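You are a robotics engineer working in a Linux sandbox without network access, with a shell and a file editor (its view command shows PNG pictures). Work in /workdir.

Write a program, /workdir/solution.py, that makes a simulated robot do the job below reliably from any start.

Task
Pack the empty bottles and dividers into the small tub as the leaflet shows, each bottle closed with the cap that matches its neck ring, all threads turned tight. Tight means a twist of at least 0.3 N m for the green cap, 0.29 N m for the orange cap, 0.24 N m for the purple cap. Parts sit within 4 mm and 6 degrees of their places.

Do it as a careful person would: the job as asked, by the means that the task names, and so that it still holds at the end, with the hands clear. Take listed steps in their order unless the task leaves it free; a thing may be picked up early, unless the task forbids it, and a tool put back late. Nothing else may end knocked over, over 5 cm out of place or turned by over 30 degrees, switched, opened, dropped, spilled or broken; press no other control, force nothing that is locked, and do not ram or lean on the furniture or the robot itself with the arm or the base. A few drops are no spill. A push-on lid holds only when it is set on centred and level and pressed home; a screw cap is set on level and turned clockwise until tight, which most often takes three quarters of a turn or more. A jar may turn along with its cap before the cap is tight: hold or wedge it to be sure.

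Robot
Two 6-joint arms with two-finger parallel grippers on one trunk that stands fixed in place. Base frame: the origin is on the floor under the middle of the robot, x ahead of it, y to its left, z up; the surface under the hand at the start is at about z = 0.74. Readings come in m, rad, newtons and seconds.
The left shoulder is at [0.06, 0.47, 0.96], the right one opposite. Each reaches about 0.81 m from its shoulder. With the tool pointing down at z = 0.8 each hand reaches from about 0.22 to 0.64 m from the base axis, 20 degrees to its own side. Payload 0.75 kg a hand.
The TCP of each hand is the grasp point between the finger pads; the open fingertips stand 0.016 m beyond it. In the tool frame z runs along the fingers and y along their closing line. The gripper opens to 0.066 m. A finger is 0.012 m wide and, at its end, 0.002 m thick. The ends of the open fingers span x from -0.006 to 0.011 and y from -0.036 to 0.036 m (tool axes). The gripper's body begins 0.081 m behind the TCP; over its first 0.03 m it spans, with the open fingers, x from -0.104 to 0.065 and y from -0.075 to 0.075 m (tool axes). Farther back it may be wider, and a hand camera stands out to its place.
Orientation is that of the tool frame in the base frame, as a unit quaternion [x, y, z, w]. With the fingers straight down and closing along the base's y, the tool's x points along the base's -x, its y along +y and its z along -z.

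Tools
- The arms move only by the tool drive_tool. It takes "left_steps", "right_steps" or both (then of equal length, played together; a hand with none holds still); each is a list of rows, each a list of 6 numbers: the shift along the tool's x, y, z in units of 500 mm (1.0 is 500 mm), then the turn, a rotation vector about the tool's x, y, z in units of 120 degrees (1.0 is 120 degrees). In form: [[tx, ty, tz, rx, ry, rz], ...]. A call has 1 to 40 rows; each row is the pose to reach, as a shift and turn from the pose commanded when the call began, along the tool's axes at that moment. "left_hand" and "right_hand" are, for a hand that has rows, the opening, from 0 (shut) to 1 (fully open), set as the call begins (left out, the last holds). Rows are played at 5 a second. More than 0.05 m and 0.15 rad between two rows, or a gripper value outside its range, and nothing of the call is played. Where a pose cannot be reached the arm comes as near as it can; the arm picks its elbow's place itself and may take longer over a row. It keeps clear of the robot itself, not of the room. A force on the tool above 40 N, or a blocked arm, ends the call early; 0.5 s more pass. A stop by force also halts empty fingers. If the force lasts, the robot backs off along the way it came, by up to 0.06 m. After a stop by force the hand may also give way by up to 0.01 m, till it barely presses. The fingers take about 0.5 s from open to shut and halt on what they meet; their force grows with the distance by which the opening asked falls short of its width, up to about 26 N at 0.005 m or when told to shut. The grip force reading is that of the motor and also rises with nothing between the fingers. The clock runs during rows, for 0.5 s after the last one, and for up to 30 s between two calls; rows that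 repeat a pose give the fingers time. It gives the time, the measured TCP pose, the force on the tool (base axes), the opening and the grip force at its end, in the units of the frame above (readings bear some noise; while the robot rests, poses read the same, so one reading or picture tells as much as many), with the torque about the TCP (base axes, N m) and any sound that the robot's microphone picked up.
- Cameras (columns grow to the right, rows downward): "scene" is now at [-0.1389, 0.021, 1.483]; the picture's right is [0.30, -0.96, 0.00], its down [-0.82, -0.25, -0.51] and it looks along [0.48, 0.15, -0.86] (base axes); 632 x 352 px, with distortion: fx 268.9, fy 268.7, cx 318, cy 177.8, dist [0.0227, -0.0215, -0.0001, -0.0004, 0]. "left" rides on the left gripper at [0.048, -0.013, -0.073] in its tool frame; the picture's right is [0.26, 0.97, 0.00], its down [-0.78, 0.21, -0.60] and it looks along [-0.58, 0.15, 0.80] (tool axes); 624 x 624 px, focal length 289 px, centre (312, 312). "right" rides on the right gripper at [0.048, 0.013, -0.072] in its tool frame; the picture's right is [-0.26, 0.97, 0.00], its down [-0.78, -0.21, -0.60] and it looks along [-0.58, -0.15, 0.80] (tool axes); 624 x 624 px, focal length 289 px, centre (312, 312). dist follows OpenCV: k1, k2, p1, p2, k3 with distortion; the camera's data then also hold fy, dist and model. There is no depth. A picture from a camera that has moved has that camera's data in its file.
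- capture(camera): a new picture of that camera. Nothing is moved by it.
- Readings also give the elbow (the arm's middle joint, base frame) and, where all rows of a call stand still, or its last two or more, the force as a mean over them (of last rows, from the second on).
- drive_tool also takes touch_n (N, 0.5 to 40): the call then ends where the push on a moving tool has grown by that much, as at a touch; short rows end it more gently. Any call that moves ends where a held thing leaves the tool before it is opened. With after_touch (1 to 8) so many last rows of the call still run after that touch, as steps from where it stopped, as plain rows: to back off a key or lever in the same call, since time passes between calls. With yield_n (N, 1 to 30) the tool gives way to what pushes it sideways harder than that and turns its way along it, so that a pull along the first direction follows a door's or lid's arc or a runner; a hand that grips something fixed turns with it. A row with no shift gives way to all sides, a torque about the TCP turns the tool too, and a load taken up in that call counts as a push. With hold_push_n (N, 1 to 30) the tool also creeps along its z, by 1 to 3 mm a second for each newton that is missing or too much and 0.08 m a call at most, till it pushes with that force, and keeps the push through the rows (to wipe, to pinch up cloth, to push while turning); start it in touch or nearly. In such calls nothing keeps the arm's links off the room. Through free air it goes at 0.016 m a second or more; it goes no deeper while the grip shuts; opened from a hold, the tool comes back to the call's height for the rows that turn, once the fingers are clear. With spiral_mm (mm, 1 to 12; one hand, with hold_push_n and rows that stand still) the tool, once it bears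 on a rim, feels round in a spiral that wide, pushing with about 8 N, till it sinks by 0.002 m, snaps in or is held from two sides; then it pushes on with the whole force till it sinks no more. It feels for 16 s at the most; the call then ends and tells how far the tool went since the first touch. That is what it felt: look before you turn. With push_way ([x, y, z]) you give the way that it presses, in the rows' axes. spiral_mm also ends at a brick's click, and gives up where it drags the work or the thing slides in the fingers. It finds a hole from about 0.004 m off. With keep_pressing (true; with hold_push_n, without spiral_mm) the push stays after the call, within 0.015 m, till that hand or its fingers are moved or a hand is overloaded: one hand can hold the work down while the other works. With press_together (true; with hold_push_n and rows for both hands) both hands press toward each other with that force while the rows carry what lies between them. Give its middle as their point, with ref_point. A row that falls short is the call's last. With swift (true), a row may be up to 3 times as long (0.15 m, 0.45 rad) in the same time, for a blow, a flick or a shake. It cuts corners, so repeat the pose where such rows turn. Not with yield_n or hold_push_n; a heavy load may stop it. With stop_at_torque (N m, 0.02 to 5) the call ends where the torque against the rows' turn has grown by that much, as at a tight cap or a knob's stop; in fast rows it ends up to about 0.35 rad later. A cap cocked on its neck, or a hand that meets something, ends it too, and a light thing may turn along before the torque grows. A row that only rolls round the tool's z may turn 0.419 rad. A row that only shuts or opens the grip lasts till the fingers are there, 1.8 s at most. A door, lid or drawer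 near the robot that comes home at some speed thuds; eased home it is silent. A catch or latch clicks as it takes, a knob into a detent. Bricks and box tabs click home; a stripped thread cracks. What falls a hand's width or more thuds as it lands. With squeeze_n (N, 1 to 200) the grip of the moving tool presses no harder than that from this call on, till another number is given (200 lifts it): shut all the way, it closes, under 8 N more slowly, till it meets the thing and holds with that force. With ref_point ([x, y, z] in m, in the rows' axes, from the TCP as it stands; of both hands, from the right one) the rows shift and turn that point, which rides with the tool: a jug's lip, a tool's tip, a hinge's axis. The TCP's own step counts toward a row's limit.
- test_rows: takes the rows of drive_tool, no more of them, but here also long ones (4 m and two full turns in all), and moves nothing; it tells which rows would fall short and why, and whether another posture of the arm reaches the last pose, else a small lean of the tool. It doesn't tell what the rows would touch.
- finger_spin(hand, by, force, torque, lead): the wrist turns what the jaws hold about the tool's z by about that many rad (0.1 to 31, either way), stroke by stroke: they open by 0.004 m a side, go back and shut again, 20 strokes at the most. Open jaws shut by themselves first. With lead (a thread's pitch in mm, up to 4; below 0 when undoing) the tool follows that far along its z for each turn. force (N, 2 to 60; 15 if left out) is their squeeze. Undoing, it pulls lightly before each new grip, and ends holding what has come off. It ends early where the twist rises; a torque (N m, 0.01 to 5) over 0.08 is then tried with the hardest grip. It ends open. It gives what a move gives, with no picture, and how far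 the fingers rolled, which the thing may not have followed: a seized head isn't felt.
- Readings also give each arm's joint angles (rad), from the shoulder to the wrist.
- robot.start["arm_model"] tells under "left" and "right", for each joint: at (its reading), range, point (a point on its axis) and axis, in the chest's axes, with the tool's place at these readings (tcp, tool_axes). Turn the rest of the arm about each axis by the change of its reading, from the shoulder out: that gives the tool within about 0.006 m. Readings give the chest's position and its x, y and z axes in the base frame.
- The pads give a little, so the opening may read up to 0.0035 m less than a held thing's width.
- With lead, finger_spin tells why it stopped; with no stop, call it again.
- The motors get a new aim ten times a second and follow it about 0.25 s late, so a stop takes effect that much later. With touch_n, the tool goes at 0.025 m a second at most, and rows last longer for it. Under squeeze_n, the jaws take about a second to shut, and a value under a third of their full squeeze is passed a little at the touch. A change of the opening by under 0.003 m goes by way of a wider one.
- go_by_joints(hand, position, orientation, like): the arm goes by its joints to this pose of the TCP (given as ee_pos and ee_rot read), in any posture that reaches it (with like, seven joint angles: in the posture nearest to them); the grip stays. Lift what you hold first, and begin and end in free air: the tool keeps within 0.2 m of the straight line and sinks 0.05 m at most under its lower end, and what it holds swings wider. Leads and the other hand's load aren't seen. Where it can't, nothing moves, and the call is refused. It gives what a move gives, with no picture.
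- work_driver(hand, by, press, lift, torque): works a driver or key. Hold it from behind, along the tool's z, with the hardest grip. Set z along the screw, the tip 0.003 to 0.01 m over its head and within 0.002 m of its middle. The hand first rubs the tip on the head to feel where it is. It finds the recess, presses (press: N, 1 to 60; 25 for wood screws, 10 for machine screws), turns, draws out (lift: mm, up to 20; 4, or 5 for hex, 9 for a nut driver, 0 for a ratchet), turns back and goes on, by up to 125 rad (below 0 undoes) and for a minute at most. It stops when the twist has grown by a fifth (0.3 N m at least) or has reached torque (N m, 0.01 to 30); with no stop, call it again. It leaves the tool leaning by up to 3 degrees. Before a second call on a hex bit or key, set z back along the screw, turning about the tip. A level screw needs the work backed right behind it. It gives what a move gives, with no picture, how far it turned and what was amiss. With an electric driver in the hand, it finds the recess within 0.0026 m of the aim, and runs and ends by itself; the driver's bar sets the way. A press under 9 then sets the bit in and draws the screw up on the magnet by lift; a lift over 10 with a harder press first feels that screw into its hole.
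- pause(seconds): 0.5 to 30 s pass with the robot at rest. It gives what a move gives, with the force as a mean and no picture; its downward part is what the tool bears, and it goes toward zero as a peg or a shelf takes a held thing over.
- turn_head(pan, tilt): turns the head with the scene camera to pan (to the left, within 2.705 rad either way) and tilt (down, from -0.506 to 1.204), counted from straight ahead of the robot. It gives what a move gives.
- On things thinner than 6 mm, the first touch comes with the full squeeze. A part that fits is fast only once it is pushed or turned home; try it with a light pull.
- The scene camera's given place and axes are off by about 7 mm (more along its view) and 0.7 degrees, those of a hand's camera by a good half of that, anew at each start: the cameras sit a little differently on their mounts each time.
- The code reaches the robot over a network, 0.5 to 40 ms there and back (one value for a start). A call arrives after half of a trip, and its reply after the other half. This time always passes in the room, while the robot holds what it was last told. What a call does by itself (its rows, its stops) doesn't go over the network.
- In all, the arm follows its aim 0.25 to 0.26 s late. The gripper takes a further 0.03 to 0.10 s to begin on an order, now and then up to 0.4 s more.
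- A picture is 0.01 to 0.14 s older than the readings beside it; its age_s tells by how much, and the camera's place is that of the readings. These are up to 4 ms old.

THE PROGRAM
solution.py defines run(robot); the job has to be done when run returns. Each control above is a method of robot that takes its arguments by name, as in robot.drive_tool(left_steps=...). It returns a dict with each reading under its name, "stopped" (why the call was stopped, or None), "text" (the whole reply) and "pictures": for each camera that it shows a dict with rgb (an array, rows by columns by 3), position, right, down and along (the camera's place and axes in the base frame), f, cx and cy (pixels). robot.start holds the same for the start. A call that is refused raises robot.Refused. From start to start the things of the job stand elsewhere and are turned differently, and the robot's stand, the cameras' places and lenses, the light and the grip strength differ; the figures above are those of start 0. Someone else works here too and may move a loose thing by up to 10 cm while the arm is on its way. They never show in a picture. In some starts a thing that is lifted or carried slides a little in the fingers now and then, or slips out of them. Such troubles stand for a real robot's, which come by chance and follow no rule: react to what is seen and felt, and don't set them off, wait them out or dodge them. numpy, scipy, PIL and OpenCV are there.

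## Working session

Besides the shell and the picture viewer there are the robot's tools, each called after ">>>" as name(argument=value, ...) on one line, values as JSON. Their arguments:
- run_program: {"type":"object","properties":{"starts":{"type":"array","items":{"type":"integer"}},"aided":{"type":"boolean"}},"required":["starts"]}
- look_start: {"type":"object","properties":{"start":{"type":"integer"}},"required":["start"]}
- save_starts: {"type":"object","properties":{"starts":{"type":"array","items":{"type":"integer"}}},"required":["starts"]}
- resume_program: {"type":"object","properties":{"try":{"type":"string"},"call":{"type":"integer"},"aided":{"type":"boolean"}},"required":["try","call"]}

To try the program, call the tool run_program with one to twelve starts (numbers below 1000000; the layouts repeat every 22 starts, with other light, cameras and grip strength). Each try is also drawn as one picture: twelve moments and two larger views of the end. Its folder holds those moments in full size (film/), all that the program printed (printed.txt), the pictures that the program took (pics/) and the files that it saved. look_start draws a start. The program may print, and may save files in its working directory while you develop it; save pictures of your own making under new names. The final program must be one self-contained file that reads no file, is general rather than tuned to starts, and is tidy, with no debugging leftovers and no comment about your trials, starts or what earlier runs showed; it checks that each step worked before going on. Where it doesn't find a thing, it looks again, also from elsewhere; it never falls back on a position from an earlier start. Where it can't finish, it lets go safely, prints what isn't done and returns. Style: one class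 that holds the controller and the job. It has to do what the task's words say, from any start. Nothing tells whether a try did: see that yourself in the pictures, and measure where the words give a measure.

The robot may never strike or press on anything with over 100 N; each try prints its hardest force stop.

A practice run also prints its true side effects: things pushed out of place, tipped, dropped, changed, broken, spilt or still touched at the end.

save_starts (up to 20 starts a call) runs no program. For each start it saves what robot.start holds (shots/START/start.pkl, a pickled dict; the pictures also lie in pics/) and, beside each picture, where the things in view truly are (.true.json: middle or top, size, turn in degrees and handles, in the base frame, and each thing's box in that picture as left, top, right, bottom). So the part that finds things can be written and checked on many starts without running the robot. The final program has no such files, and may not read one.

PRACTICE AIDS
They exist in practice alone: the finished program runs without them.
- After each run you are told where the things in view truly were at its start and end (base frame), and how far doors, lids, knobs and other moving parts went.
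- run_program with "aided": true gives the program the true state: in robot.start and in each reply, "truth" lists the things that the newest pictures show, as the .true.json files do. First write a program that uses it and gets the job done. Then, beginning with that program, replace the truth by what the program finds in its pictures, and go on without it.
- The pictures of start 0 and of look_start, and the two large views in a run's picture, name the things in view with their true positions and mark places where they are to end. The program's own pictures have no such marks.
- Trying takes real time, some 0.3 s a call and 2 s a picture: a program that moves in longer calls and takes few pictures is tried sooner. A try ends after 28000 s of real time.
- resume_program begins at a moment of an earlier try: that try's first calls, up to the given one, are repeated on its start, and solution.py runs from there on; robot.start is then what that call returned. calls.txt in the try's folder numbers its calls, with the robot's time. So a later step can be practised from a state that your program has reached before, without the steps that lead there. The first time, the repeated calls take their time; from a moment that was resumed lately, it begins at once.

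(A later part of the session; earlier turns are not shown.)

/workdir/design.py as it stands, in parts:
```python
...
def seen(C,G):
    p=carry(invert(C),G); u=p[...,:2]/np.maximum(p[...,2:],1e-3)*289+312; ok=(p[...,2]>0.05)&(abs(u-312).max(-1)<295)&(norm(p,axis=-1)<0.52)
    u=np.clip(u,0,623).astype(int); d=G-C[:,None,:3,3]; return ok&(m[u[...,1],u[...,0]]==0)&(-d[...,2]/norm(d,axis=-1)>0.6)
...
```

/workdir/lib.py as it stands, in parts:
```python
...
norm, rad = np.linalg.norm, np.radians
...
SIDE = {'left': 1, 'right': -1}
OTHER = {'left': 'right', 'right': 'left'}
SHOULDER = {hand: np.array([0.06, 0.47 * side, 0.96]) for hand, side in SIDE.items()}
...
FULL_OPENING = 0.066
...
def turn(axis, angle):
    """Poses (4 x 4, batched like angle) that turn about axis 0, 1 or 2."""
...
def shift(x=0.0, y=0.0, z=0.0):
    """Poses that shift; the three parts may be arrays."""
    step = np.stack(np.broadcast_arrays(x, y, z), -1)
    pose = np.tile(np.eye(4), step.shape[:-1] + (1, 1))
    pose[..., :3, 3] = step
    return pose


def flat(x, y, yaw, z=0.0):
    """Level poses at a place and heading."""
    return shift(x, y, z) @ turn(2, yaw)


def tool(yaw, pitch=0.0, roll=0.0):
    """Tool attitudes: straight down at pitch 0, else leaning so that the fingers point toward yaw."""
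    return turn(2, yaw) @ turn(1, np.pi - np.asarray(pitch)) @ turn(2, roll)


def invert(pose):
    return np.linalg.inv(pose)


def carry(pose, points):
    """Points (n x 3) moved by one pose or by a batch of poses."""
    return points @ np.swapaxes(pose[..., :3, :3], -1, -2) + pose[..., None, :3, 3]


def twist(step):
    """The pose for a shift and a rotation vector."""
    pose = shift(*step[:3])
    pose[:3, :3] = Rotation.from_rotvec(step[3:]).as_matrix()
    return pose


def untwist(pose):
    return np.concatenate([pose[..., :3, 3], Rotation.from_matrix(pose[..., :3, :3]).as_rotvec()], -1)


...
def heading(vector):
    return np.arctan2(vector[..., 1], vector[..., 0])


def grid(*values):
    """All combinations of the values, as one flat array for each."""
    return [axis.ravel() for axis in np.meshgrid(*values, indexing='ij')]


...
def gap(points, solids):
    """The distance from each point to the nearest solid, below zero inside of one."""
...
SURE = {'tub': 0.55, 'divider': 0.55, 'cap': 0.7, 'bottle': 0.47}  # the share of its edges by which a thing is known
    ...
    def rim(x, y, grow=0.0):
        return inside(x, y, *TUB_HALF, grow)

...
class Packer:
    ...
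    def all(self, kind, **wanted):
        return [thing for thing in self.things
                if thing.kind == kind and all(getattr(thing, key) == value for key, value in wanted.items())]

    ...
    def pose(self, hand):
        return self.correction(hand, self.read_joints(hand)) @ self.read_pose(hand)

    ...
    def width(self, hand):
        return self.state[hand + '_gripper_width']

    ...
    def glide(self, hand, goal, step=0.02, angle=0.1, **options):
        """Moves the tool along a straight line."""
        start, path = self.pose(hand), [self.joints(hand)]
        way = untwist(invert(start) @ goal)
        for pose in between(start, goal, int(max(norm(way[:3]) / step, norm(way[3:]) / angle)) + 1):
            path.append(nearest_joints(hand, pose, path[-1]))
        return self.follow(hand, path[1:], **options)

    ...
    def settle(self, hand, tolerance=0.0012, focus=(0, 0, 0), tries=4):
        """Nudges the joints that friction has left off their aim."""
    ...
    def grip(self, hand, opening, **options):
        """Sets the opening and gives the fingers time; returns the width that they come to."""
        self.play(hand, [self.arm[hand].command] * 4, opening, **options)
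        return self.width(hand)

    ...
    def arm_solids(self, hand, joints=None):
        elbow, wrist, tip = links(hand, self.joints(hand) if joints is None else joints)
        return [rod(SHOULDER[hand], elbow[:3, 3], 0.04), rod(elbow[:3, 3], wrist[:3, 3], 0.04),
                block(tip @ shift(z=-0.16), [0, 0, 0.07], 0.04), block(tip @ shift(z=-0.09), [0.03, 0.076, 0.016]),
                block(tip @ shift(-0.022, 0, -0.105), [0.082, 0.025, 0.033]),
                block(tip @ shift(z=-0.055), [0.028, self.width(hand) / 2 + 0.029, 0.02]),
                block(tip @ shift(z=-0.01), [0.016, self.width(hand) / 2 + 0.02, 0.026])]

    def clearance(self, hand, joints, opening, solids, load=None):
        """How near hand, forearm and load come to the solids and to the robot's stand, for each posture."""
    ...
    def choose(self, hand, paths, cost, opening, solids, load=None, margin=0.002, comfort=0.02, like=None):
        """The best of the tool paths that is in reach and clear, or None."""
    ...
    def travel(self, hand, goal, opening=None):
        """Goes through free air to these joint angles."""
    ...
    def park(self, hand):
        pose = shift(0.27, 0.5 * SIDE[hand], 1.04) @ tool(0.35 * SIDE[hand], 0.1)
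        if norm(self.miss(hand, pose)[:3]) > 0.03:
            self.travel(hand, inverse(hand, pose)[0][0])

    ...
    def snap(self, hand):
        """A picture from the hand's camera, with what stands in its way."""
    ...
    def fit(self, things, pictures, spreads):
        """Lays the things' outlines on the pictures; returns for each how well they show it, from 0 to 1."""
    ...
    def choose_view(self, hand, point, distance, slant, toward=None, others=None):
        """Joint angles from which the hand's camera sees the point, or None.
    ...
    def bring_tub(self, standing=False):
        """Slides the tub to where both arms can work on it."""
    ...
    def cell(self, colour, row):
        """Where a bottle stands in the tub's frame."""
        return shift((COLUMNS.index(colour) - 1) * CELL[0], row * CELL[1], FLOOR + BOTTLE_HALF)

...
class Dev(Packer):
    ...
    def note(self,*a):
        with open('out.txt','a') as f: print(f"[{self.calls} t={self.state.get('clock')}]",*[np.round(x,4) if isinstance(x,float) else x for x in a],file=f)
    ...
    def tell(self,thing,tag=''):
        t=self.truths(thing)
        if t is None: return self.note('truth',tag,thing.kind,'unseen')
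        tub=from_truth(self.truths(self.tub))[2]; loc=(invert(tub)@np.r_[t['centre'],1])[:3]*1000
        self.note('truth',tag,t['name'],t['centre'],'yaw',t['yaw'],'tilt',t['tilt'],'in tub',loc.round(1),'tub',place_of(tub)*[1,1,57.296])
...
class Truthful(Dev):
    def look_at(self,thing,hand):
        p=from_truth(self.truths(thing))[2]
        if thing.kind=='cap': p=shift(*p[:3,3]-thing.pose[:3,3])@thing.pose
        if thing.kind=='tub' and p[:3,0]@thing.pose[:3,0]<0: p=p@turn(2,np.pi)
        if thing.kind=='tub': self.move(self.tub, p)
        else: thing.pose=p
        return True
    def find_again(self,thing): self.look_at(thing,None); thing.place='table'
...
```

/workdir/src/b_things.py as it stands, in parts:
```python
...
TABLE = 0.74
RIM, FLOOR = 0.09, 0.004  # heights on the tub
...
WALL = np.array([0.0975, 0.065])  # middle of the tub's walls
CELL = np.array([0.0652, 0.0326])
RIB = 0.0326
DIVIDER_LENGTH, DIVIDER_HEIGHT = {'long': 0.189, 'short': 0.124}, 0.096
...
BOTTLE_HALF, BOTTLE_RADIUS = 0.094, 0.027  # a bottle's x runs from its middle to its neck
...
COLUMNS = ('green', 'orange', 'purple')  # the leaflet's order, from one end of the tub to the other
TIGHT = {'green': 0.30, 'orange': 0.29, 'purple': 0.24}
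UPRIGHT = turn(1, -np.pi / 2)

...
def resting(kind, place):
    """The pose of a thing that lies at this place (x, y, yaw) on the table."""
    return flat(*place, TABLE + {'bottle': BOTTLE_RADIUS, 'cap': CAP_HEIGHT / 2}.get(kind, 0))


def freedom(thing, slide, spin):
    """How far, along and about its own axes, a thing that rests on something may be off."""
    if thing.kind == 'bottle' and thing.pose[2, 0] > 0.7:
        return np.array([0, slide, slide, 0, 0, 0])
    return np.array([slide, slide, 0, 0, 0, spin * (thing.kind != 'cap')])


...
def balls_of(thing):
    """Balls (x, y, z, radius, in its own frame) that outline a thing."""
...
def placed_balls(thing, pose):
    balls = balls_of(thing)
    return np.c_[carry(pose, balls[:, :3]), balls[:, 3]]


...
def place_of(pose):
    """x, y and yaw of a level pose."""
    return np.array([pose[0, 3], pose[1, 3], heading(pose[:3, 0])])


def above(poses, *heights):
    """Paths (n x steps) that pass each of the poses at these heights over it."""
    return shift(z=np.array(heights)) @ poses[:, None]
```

```bash
cd /workdir && cut -c1-200 runs/017_start9/out.txt | grep -v shot | sed -n 1,75p
```

```text
[48 t=96.0] take divider long width 0.0028 miss [-1.4722 -1.3207  1.2339 -4.2572  6.7287 -1.3409]
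[51 t=102.5] view [0.666  0.7614 1.2754 1.4107 1.0658 1.2185]
[53 t=108.0] truth  long divider [0.37, -0.166, 0.895] yaw -153.0 tilt 0 in tub [  0.   0. 155.] tub [ 0.37   -0.166  26.0001]
[56 t=109.9] lower 0.076 [-0.0645 -1.3294  0.0905  0.4002  2.5389 -3.8521]
[56 t=109.9] truth  long divider [0.37, -0.165, 0.867] yaw -154.0 tilt 1 in tub [  0.   0. 127.] tub [ 0.37   -0.165  26.0001]
[60 t=114.6] lower 0.055 [-0.0208 -1.4435 -0.5822 -1.9747  5.7642  0.9899]
[60 t=114.6] truth  long divider [0.37, -0.165, 0.847] yaw -154.0 tilt 1 in tub [  0.4   0.9 107. ] tub [ 0.37   -0.166  26.0001]
[62 t=116.4] lower 0.03 [-0.0311 -1.0705 -0.2449 -4.5134  2.5461  0.1429]
[62 t=116.4] truth  long divider [0.37, -0.166, 0.822] yaw -154.0 tilt 1 in tub [-0.4 -0.9 82. ] tub [ 0.37   -0.165  26.0001]
[63 t=118.1] lower 0.001 [-0.1134 -1.2422 -0.9888 -1.7387 -1.85   -1.4477]
[63 t=118.1] truth  long divider [0.37, -0.165, 0.794] yaw -154.0 tilt 1 in tub [ 0.  0. 54.] tub [ 0.37   -0.165  26.0001]
[65 t=121.9] truth  long divider [0.369, -0.165, 0.792] yaw -154.0 tilt 0 in tub [-0.5  1.3 52. ] tub [ 0.37   -0.166  26.0001]
[72 t=135.8] take divider short width 0.0028 miss [-0.3626 -2.0172 -0.0174 -3.4706 -1.4806  0.7047]
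[75 t=141.8] view [ 1.1058  0.487   1.3172 -0.0402  0.815   0.0783]
[82 t=152.7] truth  short divider [0.398, -0.15, 0.895] yaw -64.0 tilt 0 in tub [ 32.2   2.1 155. ] tub [ 0.37   -0.166  26.0001]
[85 t=154.5] lower 0.076 [-1.405  -0.4589  0.3489 -3.4501  1.0228  4.2363]
[85 t=154.5] truth  short divider [0.399, -0.15, 0.868] yaw -64.0 tilt 1 in tub [ 33.5   0.3 128. ] tub [ 0.369  -0.165  26.0001]
[89 t=158.9] lower 0.055 [-0.6104 -0.7884 -0.8737 -2.6889  0.9962 -2.9694]
[89 t=158.9] truth  short divider [0.399, -0.149, 0.848] yaw -64.0 tilt 1 in tub [ 34.    1.2 108. ] tub [ 0.369  -0.165  26.0001]
[91 t=160.7] lower 0.03 [-1.325  -1.8892 -0.0549 -5.7913 -0.281   0.0572]
[91 t=160.7] truth  short divider [0.399, -0.149, 0.822] yaw -64.0 tilt 1 in tub [32.6  0.8 82. ] tub [ 0.37   -0.164  26.0001]
[92 t=162.4] lower 0.001 [-0.9361 -1.8176 -0.7384 -6.9801  2.2874  0.8072]
[92 t=162.4] truth  short divider [0.399, -0.148, 0.794] yaw -64.0 tilt 1 in tub [32.6  0.8 54. ] tub [ 0.37   -0.163  26.0001]
[94 t=165.7] truth  short divider [0.399, -0.148, 0.792] yaw -64.0 tilt 0 in tub [32.6  0.8 52. ] tub [ 0.37   -0.163  26.0001]
[100 t=177.9] take divider short width 0.0028 miss [-0.7957 -1.7975 -0.6642 -4.1315 -2.3277  0.9471]
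[103 t=184.0] view [ 1.2433  0.5007  1.2943 -0.1317  0.8357  0.259 ]
[111 t=196.4] truth  short divider [0.338, -0.177, 0.894] yaw -64.0 tilt 0 in tub [-34.9   1.4 154. ] tub [ 0.37   -0.163  26.0001]
[114 t=198.2] lower 0.076 [-1.2188 -1.0189 -0.4186 -1.1982 -1.8836 -0.6005]
[114 t=198.2] truth  short divider [0.339, -0.176, 0.868] yaw -64.0 tilt 1 in tub [-33.5  -0.3 128. ] tub [ 0.369  -0.161  26.0001]
[118 t=202.6] lower 0.055 [-1.524  -1.4823 -0.4113 -3.6517  1.5438  2.1345]
[118 t=202.6] truth  short divider [0.339, -0.176, 0.847] yaw -64.0 tilt 0 in tub [-33.5  -0.3 107. ] tub [ 0.369  -0.161  26.0001]
[120 t=204.4] lower 0.03 [-1.4475 -1.7884  0.0901 -4.3632  1.2796  2.3123]
[120 t=204.4] truth  short divider [0.339, -0.175, 0.822] yaw -64.0 tilt 1 in tub [-33.1   0.6  82. ] tub [ 0.369  -0.161  26.0001]
[121 t=206.1] lower 0.001 [-1.0611 -1.9399 -0.5893 -5.5122  1.2795  0.8901]
[121 t=206.1] truth  short divider [0.339, -0.175, 0.794] yaw -64.0 tilt 1 in tub [-33.1   0.6  54. ] tub [ 0.369  -0.161  26.0001]
[123 t=209.4] truth  short divider [0.339, -0.175, 0.792] yaw -64.0 tilt 0 in tub [-33.1   0.6  52. ] tub [ 0.369  -0.161  26.0001]
[124 t=209.4] checkpoint dividers call 124
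[125 t=212.4] aside bottle green [0.507  0.222  0.0175] [0.455  0.23   3.1416] 2.7206
[130 t=221.1] take bottle green width 0.0504 miss [-0.6307  0.7042 -0.0525  5.8218  4.8346  0.5673]
[145 t=247.3] take bottle green width 0.0225 miss [-0.2421 -0.3463  0.5972 -0.249  -3.7473 -0.7767]
[146 t=250.1] truth  small lime bottle [0.455, 0.23, 0.898] yaw -89.0 tilt 91 in tub [248.7 313.7 158. ] tub [ 0.369  -0.161  26.0001]
[149 t=255.9] view [-0.0225  0.2667  2.1607  1.1321  1.4849  0.6829]
[152 t=262.1] === bottle left [0. 0. 0.] [-0.0665  0.0313  0.098 ] [ 2.3291  0.3812 -0.3463]
[152 t=262.1] truth  small lime bottle [0.297, -0.16, 0.948] yaw -29.0 tilt 1 in tub [-64.3  32.5 208. ] tub [ 0.369  -0.161  26.0001]
[155 t=264.0] lower 0.08 [-1.3154 -0.0467  0.2068 -1.1674  3.1541  4.686 ]
[155 t=264.0] truth  small lime bottle [0.298, -0.159, 0.918] yaw -29.0 tilt 2 in tub [-62.9  32.9 178. ] tub [ 0.369  -0.161  26.0001]
[156 t=265.7] lower 0.05 [-0.0782 -0.624   1.2988 -3.2648  3.9477  2.1214]
[156 t=265.7] truth  small lime bottle [0.297, -0.159, 0.887] yaw -29.0 tilt 2 in tub [-63.8  33.4 147. ] tub [ 0.369  -0.161  26.0001]
[157 t=267.9] lower 0.001 [-0.1226  0.355  -0.196   1.9894 -0.8712  1.1642]
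[157 t=267.9] truth  small lime bottle [0.297, -0.159, 0.839] yaw -29.0 tilt 1 in tub [-63.8  33.4  99. ] tub [ 0.369  -0.161  26.0001]
[159 t=271.2] truth  small lime bottle [0.298, -0.158, 0.838] yaw -29.0 tilt 0 in tub [-62.5  33.8  98. ] tub [ 0.369  -0.161  26.0001]
[162 t=275.6] aside bottle green [ 0.521 -0.353  0.   ] [ 0.415  -0.395  -2.4435] 6.3961
[169 t=286.7] take bottle green width 0.0504 miss [ 0.8576 -0.4565  2.4553 -0.5206 -3.6653 -1.9506]
[186 t=314.1] take bottle green width 0.0223 miss [-0.0067  0.8357  0.6249  1.9618 -6.7238  8.9257]
[187 t=316.9] truth  small lime bottle [0.415, -0.393, 0.895] yaw -51.0 tilt 90 in tub [ -60.4 -228.7  155. ] tub [ 0.369  -0.161  26.0001]
[190 t=323.8] view [ 1.1844  0.5963  1.1111  0.0785  0.9154 -0.1559]
[192 t=330.9] === bottle right [0. 0. 0.] [-0.0665 -0.0335  0.098 ] [-3.7686  1.7754 -1.0291]
[192 t=330.9] truth  small lime bottle [0.321, -0.219, 0.947] yaw 83.0 tilt 2 in tub [-68.6 -31.1 207. ] tub [ 0.369  -0.161  26.0001]
[195 t=332.8] lower 0.08 [ 0.3999  0.2675 -2.1037  0.3961 -3.6441 -1.8952]
[195 t=332.8] truth  small lime bottle [0.32, -0.218, 0.92] yaw 83.0 tilt 2 in tub [-69.  -29.8 180. ] tub [ 0.369  -0.161  26.0001]
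[196 t=334.7] lower 0.05 [ -6.0798 -12.9732 -19.5352 -49.7997  10.9007  20.3123]
[196 t=334.7] truth  small lime bottle [0.312, -0.221, 0.911] yaw 82.0 tilt 11 in tub [-61.9 -28.8 147. ] tub [ 0.355  -0.168  26.0001]
[197 t=337.5] lower 0.001 [-0.8571 -1.4526 -1.6376 -8.3349  1.3573  0.9318]
[197 t=337.5] truth  small lime bottle [0.319, -0.225, 0.844] yaw 78.0 tilt 4 in tub [-63.1 -33.5 104. ] tub [ 0.362  -0.168  25.0001]
[199 t=340.6] truth  small lime bottle [0.316, -0.229, 0.838] yaw 78.0 tilt 0 in tub [-67.5 -35.8  98. ] tub [ 0.362  -0.168  25.0001]
[211 t=358.7] take bottle orange width 0.0219 miss [1.5875 1.7488 0.0024 2.979  0.7184 5.4483]
[212 t=361.4] truth  small peach bottle [0.541, 0.428, 0.897] yaw -92.0 tilt 90 in tub [414.1 464.5 157. ] tub [ 0.362  -0.168  25.0001]
[215 t=366.6] view [0.1261 0.6168 1.5295 1.0606 1.6901 0.8932]
[217 t=371.5] === bottle left [0.004 0.    0.   ] [0.0087 0.0369 0.098 ] [ 1.1967 -2.913  -1.1898]
[217 t=371.5] truth  small peach bottle [0.353, -0.14, 0.946] yaw -79.0 tilt 1 in tub [  3.7  29.2 206. ] tub [ 0.362  -0.168  25.0001]
[220 t=373.4] lower 0.08 [-0.334   0.7287  1.0919 -0.1527  1.0183  0.4091]
[220 t=373.4] truth  small peach bottle [0.352, -0.139, 0.916] yaw -79.0 tilt 0 in tub [  3.2  30.5 176. ] tub [ 0.362  -0.168  25.0001]
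[221 t=375.1] lower 0.05 [ 0.4689  0.653   1.4833  1.6492 -1.5426 -3.4662]
[221 t=375.1] truth  small peach bottle [0.352, -0.139, 0.886] yaw -79.0 tilt 1 in tub [  3.2  30.5 146. ] tub [ 0.362  -0.168  25.0001]
[222 t=377.3] lower 0.001 [ 0.8186  0.3635 -0.2393  1.5606 -4.4119 -6.7286]
```

```bash
cd /workdir && cat > src/p_handling.py <<'E'
    # ---- Picking up and setting down ----

    def plan_carry(self, hands, thing, grasps, targets, target_cost, landing, others=()):
        """The best way to take the thing and set it on one of the targets, or None.

        The landing lists the shifts from the target that the thing passes on its way down.
        """
        solids, plans = self.solids(thing) + list(others), []
        for hand, (variants, cost) in itertools.product(hands, zip(grasps.poses, grasps.cost)):
            poses = thing.pose @ variants
            paths = np.stack([poses @ shift(z=-0.06), poses @ shift(z=-0.025), poses, shift(z=grasps.rise) @ poses], 1)
            pick = self.choose(hand, paths, cost, grasps.opening, solids, margin=0.0, comfort=0.012)
            if pick is None or plans and pick.cost > min(plan.cost for plan in plans):
                continue
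            plan = SimpleNamespace(hand=hand, thing=thing, grasps=grasps, grasp=variants[0], pick=pick,
                                   spin=variants[pick.index] @ invert(variants[0]), targets=targets, target_cost=target_cost,
                                   landing=shift(*np.vstack([landing, np.zeros(3)]).T))
            if self.plan_put(plan, plan.grasp, pick.joints[-1]):
                plan.cost = pick.cost + plan.put.cost
                plans.append(plan)
        return min(plans, key=lambda plan: plan.cost, default=None)

    def plan_put(self, plan, grasp, like=None):
        """Chooses among the plan's targets for a thing that is held like this."""
        plan.put = self.choose(plan.hand, plan.landing @ (plan.targets @ grasp)[:, None], plan.target_cost,
                               plan.grasps.opening, self.solids(plan.thing), margin=0.0, comfort=0.012, like=like)
        plan.target = plan.put and plan.targets[plan.put.index]
        return plan.put is not None

    def take(self, plan):
        """Grips the thing as planned and lifts it; False where it has moved or the fingers miss it."""
        hand, thing, grasps = plan.hand, plan.thing, plan.grasps
        giver = OTHER[hand] if self.arm[OTHER[hand]].held is thing else None
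        if not giver:
            self.park(OTHER[hand])
        self.travel(hand, plan.pick.joints[0], grasps.opening)
        if not self.look_at(thing, hand):
            return False
        goal = thing.pose @ plan.spin @ plan.grasp
        self.glide(hand, goal @ shift(z=-0.028))
        self.settle(hand, 0.0015)
        self.glide(hand, goal, step=0.012)
        self.settle(hand, 0.0015, tries=2)
        got = self.grip(hand, 0)
        self.note('take', hand, thing.kind, thing.sort, 'width', got, 'miss', self.miss(hand) * 1000)  #dev
        if not grasps.width[0] < got < grasps.width[1]:
            self.let_go(hand, grasps.opening)
            return False
        error = untwist(invert(self.pose(hand)) @ thing.pose @ plan.spin @ plan.grasp)
        if giver:
            self.let_go(giver, grasps.opening)
        self.set_held(hand, thing, twist(error * [1, 0, 1, 0, 1, 0]) @ invert(plan.grasp))  # the pads square it up
        self.arm[hand].held_width = got
        self.glide(hand, shift(z=grasps.rise) @ self.pose(hand), step=0.015)
        if giver:
            self.park(giver)
        return self.holds(hand)

    def set_held(self, hand, thing, hold):
        """Notes the pose of the held thing in the tool's frame."""
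        arm = self.arm[hand]
        arm.held, arm.hold, arm.load, thing.place = thing, hold, placed_balls(thing, hold), 'hand'

    def holds(self, hand):
        """Whether the fingers still have their thing between them."""
        arm = self.arm[hand]
        if arm.held:
            arm.held.pose = self.pose(hand) @ arm.hold
            if self.width(hand) < 0.6 * arm.held_width - 0.0002:
                self.note('lost', arm.held.kind, self.width(hand), arm.held_width)  #dev
                arm.held.place, arm.held, arm.load = 'lost', None, None
        return arm.held is not None

    def let_go(self, hand, opening, place='table'):
        """Opens the fingers and draws them back."""
        arm = self.arm[hand]
        if arm.held:
            arm.held.pose, arm.held.place = self.pose(hand) @ arm.hold, place
        arm.held = arm.load = None
        self.grip(hand, opening)
        self.glide(hand, shift(z=0.02) @ self.pose(hand) @ shift(z=-0.045))

    def bring_over(self, plan):
        """Carries the held thing to where its landing begins."""
        self.travel(plan.hand, plan.put.joints[0])
        return self.holds(plan.hand)

    def lower(self, hand, goal, heights, focus=(0, 0, 0), limit=0.0045):
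        """Comes down on the goal by way of these heights over it; False where something holds it up."""
        for height in heights:
            self.glide(hand, shift(z=height) @ goal, step=0.008)
            miss = self.miss(hand, shift(z=height) @ goal, focus)
            self.note('lower', height, miss * 1000)  #dev
            if miss[2] < -limit:
                return False
        return True

    # ---- Making room ----

    def owner(self, thing):
        """The hand on the thing's side of the rack."""
        return 'left' if thing.pose[1, 3] > self.rack.pose[1, 3] else 'right'

    def free_spots(self, thing, hand, keep_out, taker):
        """Free places within the hand's reach from which the taker can go on with the thing, and their cost."""
        bottle, side = thing.kind == 'bottle', SIDE[hand]
        x, y, yaw = grid(np.arange(self.edge + 0.03, self.back - 0.03, 0.02), side * np.arange(-0.2, 0.54, 0.015),
                         np.pi + rad([-40, -20, 0, 20, 40]) if bottle else rad([0, 90, 180, 270]))
        poses, balls = resting(thing.kind, (x, y, yaw)), balls_of(thing)
        points = carry(poses, balls[:, :3])
        room = (gap(points, self.solids(thing)[1:] + keep_out) - balls[:, 3]).min(1)
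        free = (room > 0.018) & (points[..., 0].min(1) > self.edge + 0.022) & (abs(points[..., 1]).max(1) < 0.52)
        poses, room, yaw = poses[free], room[free], yaw[free]
        cost = 60 * np.maximum(0.035 - room, 0) + 3 * abs(yaw - np.pi) * bottle
        if taker == hand:
            cost += 25 * abs(side * poses[:, 1, 3] - (0.5 if hand == self.capper else 0.3))
            cost += 10 * abs(poses[:, 0, 3] - self.edge - 0.06) * (not bottle)
        grasps = neck_grasps() if bottle else cap_grasps([0])
        paths = above(poses @ grasps.poses[0, 0] @ turn(2, 0 if bottle else 0.4 * side), 0, 0.1)
        joints, strain = self.strain(taker, paths)
        cost, joints = cost + strain.min(0), joints[strain.argmin(0), np.arange(len(paths))]
        best = np.argsort(cost)[:500]
        if bottle:
            room = self.clearance(taker, joints[best, 0], grasps.opening, self.solids(thing)[1:])
            cost[best] += 800 * np.maximum(0.01 - room, 0)
        return poses[best], cost[best]

    def set_down(self, plan):
        """Lays the held thing on the plan's spot on the table, and looks whether it lies there."""
        hand, thing = plan.hand, plan.thing
        if not self.bring_over(plan) or not self.check_hold(hand, [hand]):
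            return False
        self.lower(hand, plan.target @ invert(self.arm[hand].hold), (0.012, 0.0005))
        self.let_go(hand, plan.grasps.opening)
        thing.pose = plan.target
        return self.look_at(thing, hand)

    def put_aside(self, thing, keep_out=(), taker=None):
        """Lays a bottle or cap on a free spot, a bottle with its neck toward the robot."""
        for _ in range(5):
            if thing.place == 'lost':
                self.find_again(thing)
            grasps, plan = body_grasps() if thing.kind == 'bottle' else cap_grasps([0, 20, 35, 50]), None
            for hand in (self.owner(thing), OTHER[self.owner(thing)]):
                plan = plan or self.plan_carry([hand], thing, grasps, *self.free_spots(thing, hand, list(keep_out), taker or hand),
                                               [0.07 * Z])
            if plan is None:
                break
            self.note('aside', thing.kind, thing.sort, place_of(thing.pose), place_of(plan.target), plan.cost)  #dev
            if self.take(plan) and self.set_down(plan):
                return
        raise RuntimeError('the %s %s could not be moved' % (thing.sort, thing.kind))

    # ---- Setting things into the tub ----

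    def watch(self, plan):
        """Sends the other hand to where its camera sees the held thing come down, a divider from its side."""
        hand, point, toward = OTHER[plan.hand], plan.target[:3, 3] + 0.04 * Z, None
        if plan.thing.kind == 'divider':
            toward = heading(plan.target[:3, 1] * ((point - SHOULDER[hand]) @ plan.target[:3, 1]))
        others = [solid for joints in plan.put.joints for solid in self.arm_solids(plan.hand, joints)]
        view = self.choose_view(hand, point, 0.26, rad(50), toward, others)
        if view is not None:
            self.travel(hand, view, FULL_OPENING)

    def insert(self, plan, heights, tolerance):
        """Lowers the held thing into its place by way of these heights, steering by both cameras till it goes in."""
        hand, thing, arm = plan.hand, plan.thing, self.arm[plan.hand]
        foot = [-BOTTLE_HALF, 0, 0, 1] if thing.kind == 'bottle' else [0, 0, -DIVIDER_HEIGHT / 2, 1]
        seats = invert(self.tub.pose) @ plan.targets
        for _ in range(3):
            before = self.tub.pose
            if not self.bring_over(plan):
                return False
            self.watch(plan)
            if not self.check_hold(hand, SIDE, self.tub):
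                return False
            if distance(before, self.tub.pose) < 0.015:
                break
            plan.targets = self.tub.pose @ seats
            self.park(OTHER[hand])
            if not self.plan_put(plan, invert(arm.hold)):
                raise RuntimeError('the tub was moved out of reach')
        seat, looked = seats[plan.put.index], False
        for _ in range(8):
            goal, focus = self.tub.pose @ seat @ invert(arm.hold), (arm.hold @ foot)[:3]
            step = norm(self.miss(hand, shift(z=heights[0]) @ goal, focus)[:3])
            self.glide(hand, shift(z=heights[0]) @ goal)
            self.settle(hand, tolerance, focus, 6)
            self.tell(thing, 'hover', step, self.miss(hand, None, focus) * 1000)  #dev
            if looked and step < 5 * tolerance:
                self.lower(hand, goal, heights[1:2], focus) and self.settle(hand, tolerance, focus, 3)
                if self.lower(hand, goal, heights[2:], focus):
                    self.let_go(hand, plan.grasps.opening, 'tub')
                    return self.sits(thing, seat)
                self.glide(hand, shift(z=heights[0] + 0.012 - self.pose(hand)[2, 3] + goal[2, 3]) @ self.pose(hand))
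                looked = False
            else:
                looked = True
            if not self.check_hold(hand, SIDE, self.tub):
                return False
        raise RuntimeError('the %s %s does not go into the tub' % (thing.sort, thing.kind))

    def sits(self, thing, seat):
        """Looks whether a thing that was let go sits in its place; if not, it counts as lying where it is seen."""
        pictures, thing.pose = [self.snap(hand) for hand in SIDE], self.tub.pose @ seat
        shown = self.fit([thing, self.tub], pictures, lambda other: HELD[thing.kind] if other is thing else SETTLED)
        off = (thing.pose - self.tub.pose @ seat)[:3, 3]
        self.tell(thing, 'sits', shown, off * 1000)  #dev
        if shown[0] > SURE[thing.kind] and off[2] < 0.003:
            thing.pose = self.tub.pose @ seat
        else:
            thing.place = 'rim' if shown[0] > SURE[thing.kind] else 'lost'
        return thing.place == 'tub'

    def pack(self, thing, pick_up, heights, tolerance):
        """Gets a thing into the tub; pick_up takes it and returns the plan, or None if that failed."""
        for _ in range(6):
            if thing.place == 'lost':
                self.find_again(thing)
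            self.bring_tub()
            plan = pick_up()
            if plan and self.insert(plan, heights, tolerance):
                return
        raise RuntimeError('the %s %s could not be packed' % (thing.sort, thing.kind))
E
cat >> src/b_things.py <<'E'


def distance(pose, other):
    """How far two poses are apart; a turn counts by what it does at 0.1 m."""
    return norm(untwist(invert(pose) @ other) * [1, 1, 1, 0.1, 0.1, 0.1])


# ---- Grasps ----
def grasps_of(poses, cost, opening, width, rise):
    """Tool poses in a thing's frame (sorts x variants; the variants of a sort hold it alike) and their cost;
    the opening to come with, the least and most width when it is held, and how far it is lifted."""
    return SimpleNamespace(poses=poses, cost=cost, opening=opening, width=width, rise=rise)


def body_grasps():
    along, pitch, roll = grid([-0.04, -0.005], rad([-45, -30, -15, 0, 15, 30, 45]), [0, np.pi])
    poses, lean = shift(along) @ tool(0, pitch, roll) @ shift(z=-0.003), rad([0, -10, 10, -20, 20])
    cost = ((pitch / 0.5) ** 2 + 15 * abs(along) + 2 * (roll > 0))[:, None] + (lean / 0.2) ** 2
    return grasps_of(turn(0, lean) @ poses[:, None], cost, FULL_OPENING, (0.045, 0.06), 0.09)


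def neck_grasps():
    pitch, lean = rad([[30], [20], [40]]), rad([0, -15, 15, -30, 30])
    cost = 20 * (pitch - rad(30)) ** 2 + (lean / 0.3) ** 2
    return grasps_of(turn(0, lean) @ shift(0.086) @ tool(np.pi, pitch), cost, 0.046, (0.017, 0.027), 0.13)


def cap_grasps(pitches):
    pitch, yaw = np.meshgrid(rad(pitches), rad(np.arange(0, 360, 15)), indexing='ij')
    poses = shift(z=0.004) @ tool(yaw, pitch) @ shift(-0.002 * np.sin(pitch), 0, -0.009)
    return grasps_of(poses, (rad(pitches) / 0.6) ** 2, 0.046, (0.026, 0.034), 0.09)


def divider_grasps(places, rise):
    """Pinches of the top edge at these places along it."""
    along, pitch, roll = grid(places, rad(np.arange(-50, 51, 10)), [0, np.pi])
    poses = shift(along, 0, DIVIDER_HEIGHT / 2 - 0.016) @ tool(0, pitch, roll) @ shift(z=-0.012)
    return grasps_of(poses[:, None], (pitch / 0.6) ** 2, 0.02, (0.001, 0.006), rise)


def wall_grasps():
    """Pinches of the tub's wall at its rim."""
    poses, cost = [], []
    for quarter in range(4):
        depth = WALL[1 - quarter % 2]
        along, pitch, roll = grid([-0.04, 0.04] if quarter % 2 else [-0.066, 0, 0.066],
                                  rad([-50, -35, -20, 0, 20, 35, 50]), [0, np.pi])
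        poses.append(turn(2, quarter * np.pi / 2) @ shift(along, depth, RIM - 0.009) @ tool(0, pitch, roll) @ shift(z=-0.007))
        cost.append((pitch / 0.5) ** 2 + 400 * (along ** 2 + depth ** 2))
    return grasps_of(np.vstack(poses), np.concatenate(cost), 0.024, (0.001, 0.012), 0)
E
cat > src/r_dividers.py <<'E'
    # ---- Dividers ----

    def pick_up_divider(self, divider, slot):
        """Slot 0 takes the long divider, -1 and 1 the short ones; their middle is left free, where they cross it."""
        targets = self.tub.pose @ flat(slot * RIB, 0, abs(slot) * np.pi / 2 + np.array([0, np.pi]), FLOOR + DIVIDER_HEIGHT / 2)
        places, landing = [-0.024, 0.024] if slot else [0], [0.13 * Z, 0.06 * Z]
        plan = self.plan_carry(SIDE, divider, divider_grasps(places, 0.115), targets, 0, landing)
        if plan is None or plan.cost > 8:
            for height in (0.23, 0.26):
                if not self.offer(divider, height):
                    return None
                plan = self.plan_carry([self.capper], divider, divider_grasps(places, 0.01), targets, 0, landing,
                                       self.arm_solids(self.holder))
                if plan:
                    break
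            else:
                raise RuntimeError('the %s divider cannot be handed over' % divider.sort)
        return plan if self.take(plan) else None

    def offer(self, divider, height):
        """The holding arm takes a divider that is too far for the other one by its end, and holds it out."""
        hand, end = self.holder, DIVIDER_LENGTH[divider.sort] / 2 - 0.03
        way = np.sign(divider.pose[1, 0]) * SIDE[hand]
        targets = flat(np.arange(0.3, 0.42, 0.02), -0.02 * SIDE[hand], way * SIDE[hand] * np.pi / 2, TABLE + height)
        grasps = divider_grasps([way * end], 0.115)
        grasps.cost = (grasps.poses[:, 0, 0, 2] + 0.6 * way) ** 2 * 30
        plan = self.plan_carry([hand], divider, grasps, targets, 0, [0.001 * Z])
        if plan is None:
            raise RuntimeError('the %s divider is out of reach' % divider.sort)
        return self.take(plan) and self.bring_over(plan)

    def pack_dividers(self):
        for divider, slot in zip(self.all('divider'), (0, 1, -1)):
            self.pack(divider, lambda: self.pick_up_divider(divider, slot), (0.104, 0.076, 0.055, 0.03, 0.001), 0.0008)
E
cat > src/s_bottles.py <<'E'
    # ---- Bottles ----

    def row_of(self, hand):
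        """The row of cells on the hand's side, as the sign of its y in the tub."""
        toward_holder = (SHOULDER[self.holder] - self.tub.pose[:3, 3]) @ self.tub.pose[:3, 1] > 0
        return 1 if toward_holder == (hand == self.holder) else -1

    def in_cell(self, colour, row):
        """The bottle in this cell, or None."""
        return next((bottle for bottle in self.all('bottle', sort=colour, place='tub')
                     if (invert(self.tub.pose) @ bottle.pose)[1, 3] * row > 0), None)

    def pick_up_bottle(self, bottle):
        """Takes it by the neck, for the nearer free cell of its colour; it may have to be laid round first."""
        for _ in range(2):
            for hand in (self.owner(bottle), OTHER[self.owner(bottle)]):
                row = self.row_of(hand) * (-1 if self.in_cell(bottle.sort, self.row_of(hand)) else 1)
                targets = self.tub.pose @ cell(bottle.sort, row) @ turn(2, rad(np.arange(0, 360, 10))) @ UPRIGHT
                landing = [0.075 * row * self.tub.pose[:3, 1] + 0.125 * Z, 0.11 * Z, 0.05 * Z]
                plan = self.plan_carry([hand], bottle, neck_grasps(), targets, 0, landing)
                if plan:
                    return plan if self.take(plan) else None
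            self.put_aside(bottle, self.station_room())
        return None

    def pack_bottles(self):
        for colour in COLUMNS:
            for bottle in sorted(self.all('bottle', sort=colour), key=lambda bottle: self.owner(bottle) != self.holder):
                self.pack(bottle, lambda: self.pick_up_bottle(bottle), (0.11, 0.08, 0.05, 0.025, 0.001), 0.0015)
E
python3 - <<'E'
p='/workdir/src/b_things.py'; s=open(p).read()
s=s.replace('''def freedom(thing''','''def cell(colour, row):
    """Where the middle of a bottle belongs, in the tub's frame."""
    return shift((COLUMNS.index(colour) - 1) * CELL[0], row * CELL[1], FLOOR + BOTTLE_HALF)


def mouth(bottle):
    return (bottle.pose @ [BOTTLE_HALF, 0, 0, 1])[:3]


def freedom(thing''')
s=s.replace('''UPRIGHT = turn''','''HELD = {  # how far a thing may be off in the fingers, along and about its own axes
    'divider': np.array([0.003, 0.001, 0.003, 0.008, 0.035, 0.008]), 'bottle': np.array([0.003, 0.0015, 0.005, 0, 0.05, 0.015]),
    'cap': np.array([0.003, 0.001, 0.002, 0.01, 0.04, 0])}
SETTLED = np.array([0.003, 0.003, 0, 0, 0, 0.02])  # and the tub, since it was last seen
UPRIGHT = turn''')
open(p,'w').write(s)
E
```

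```text
(no output)
```

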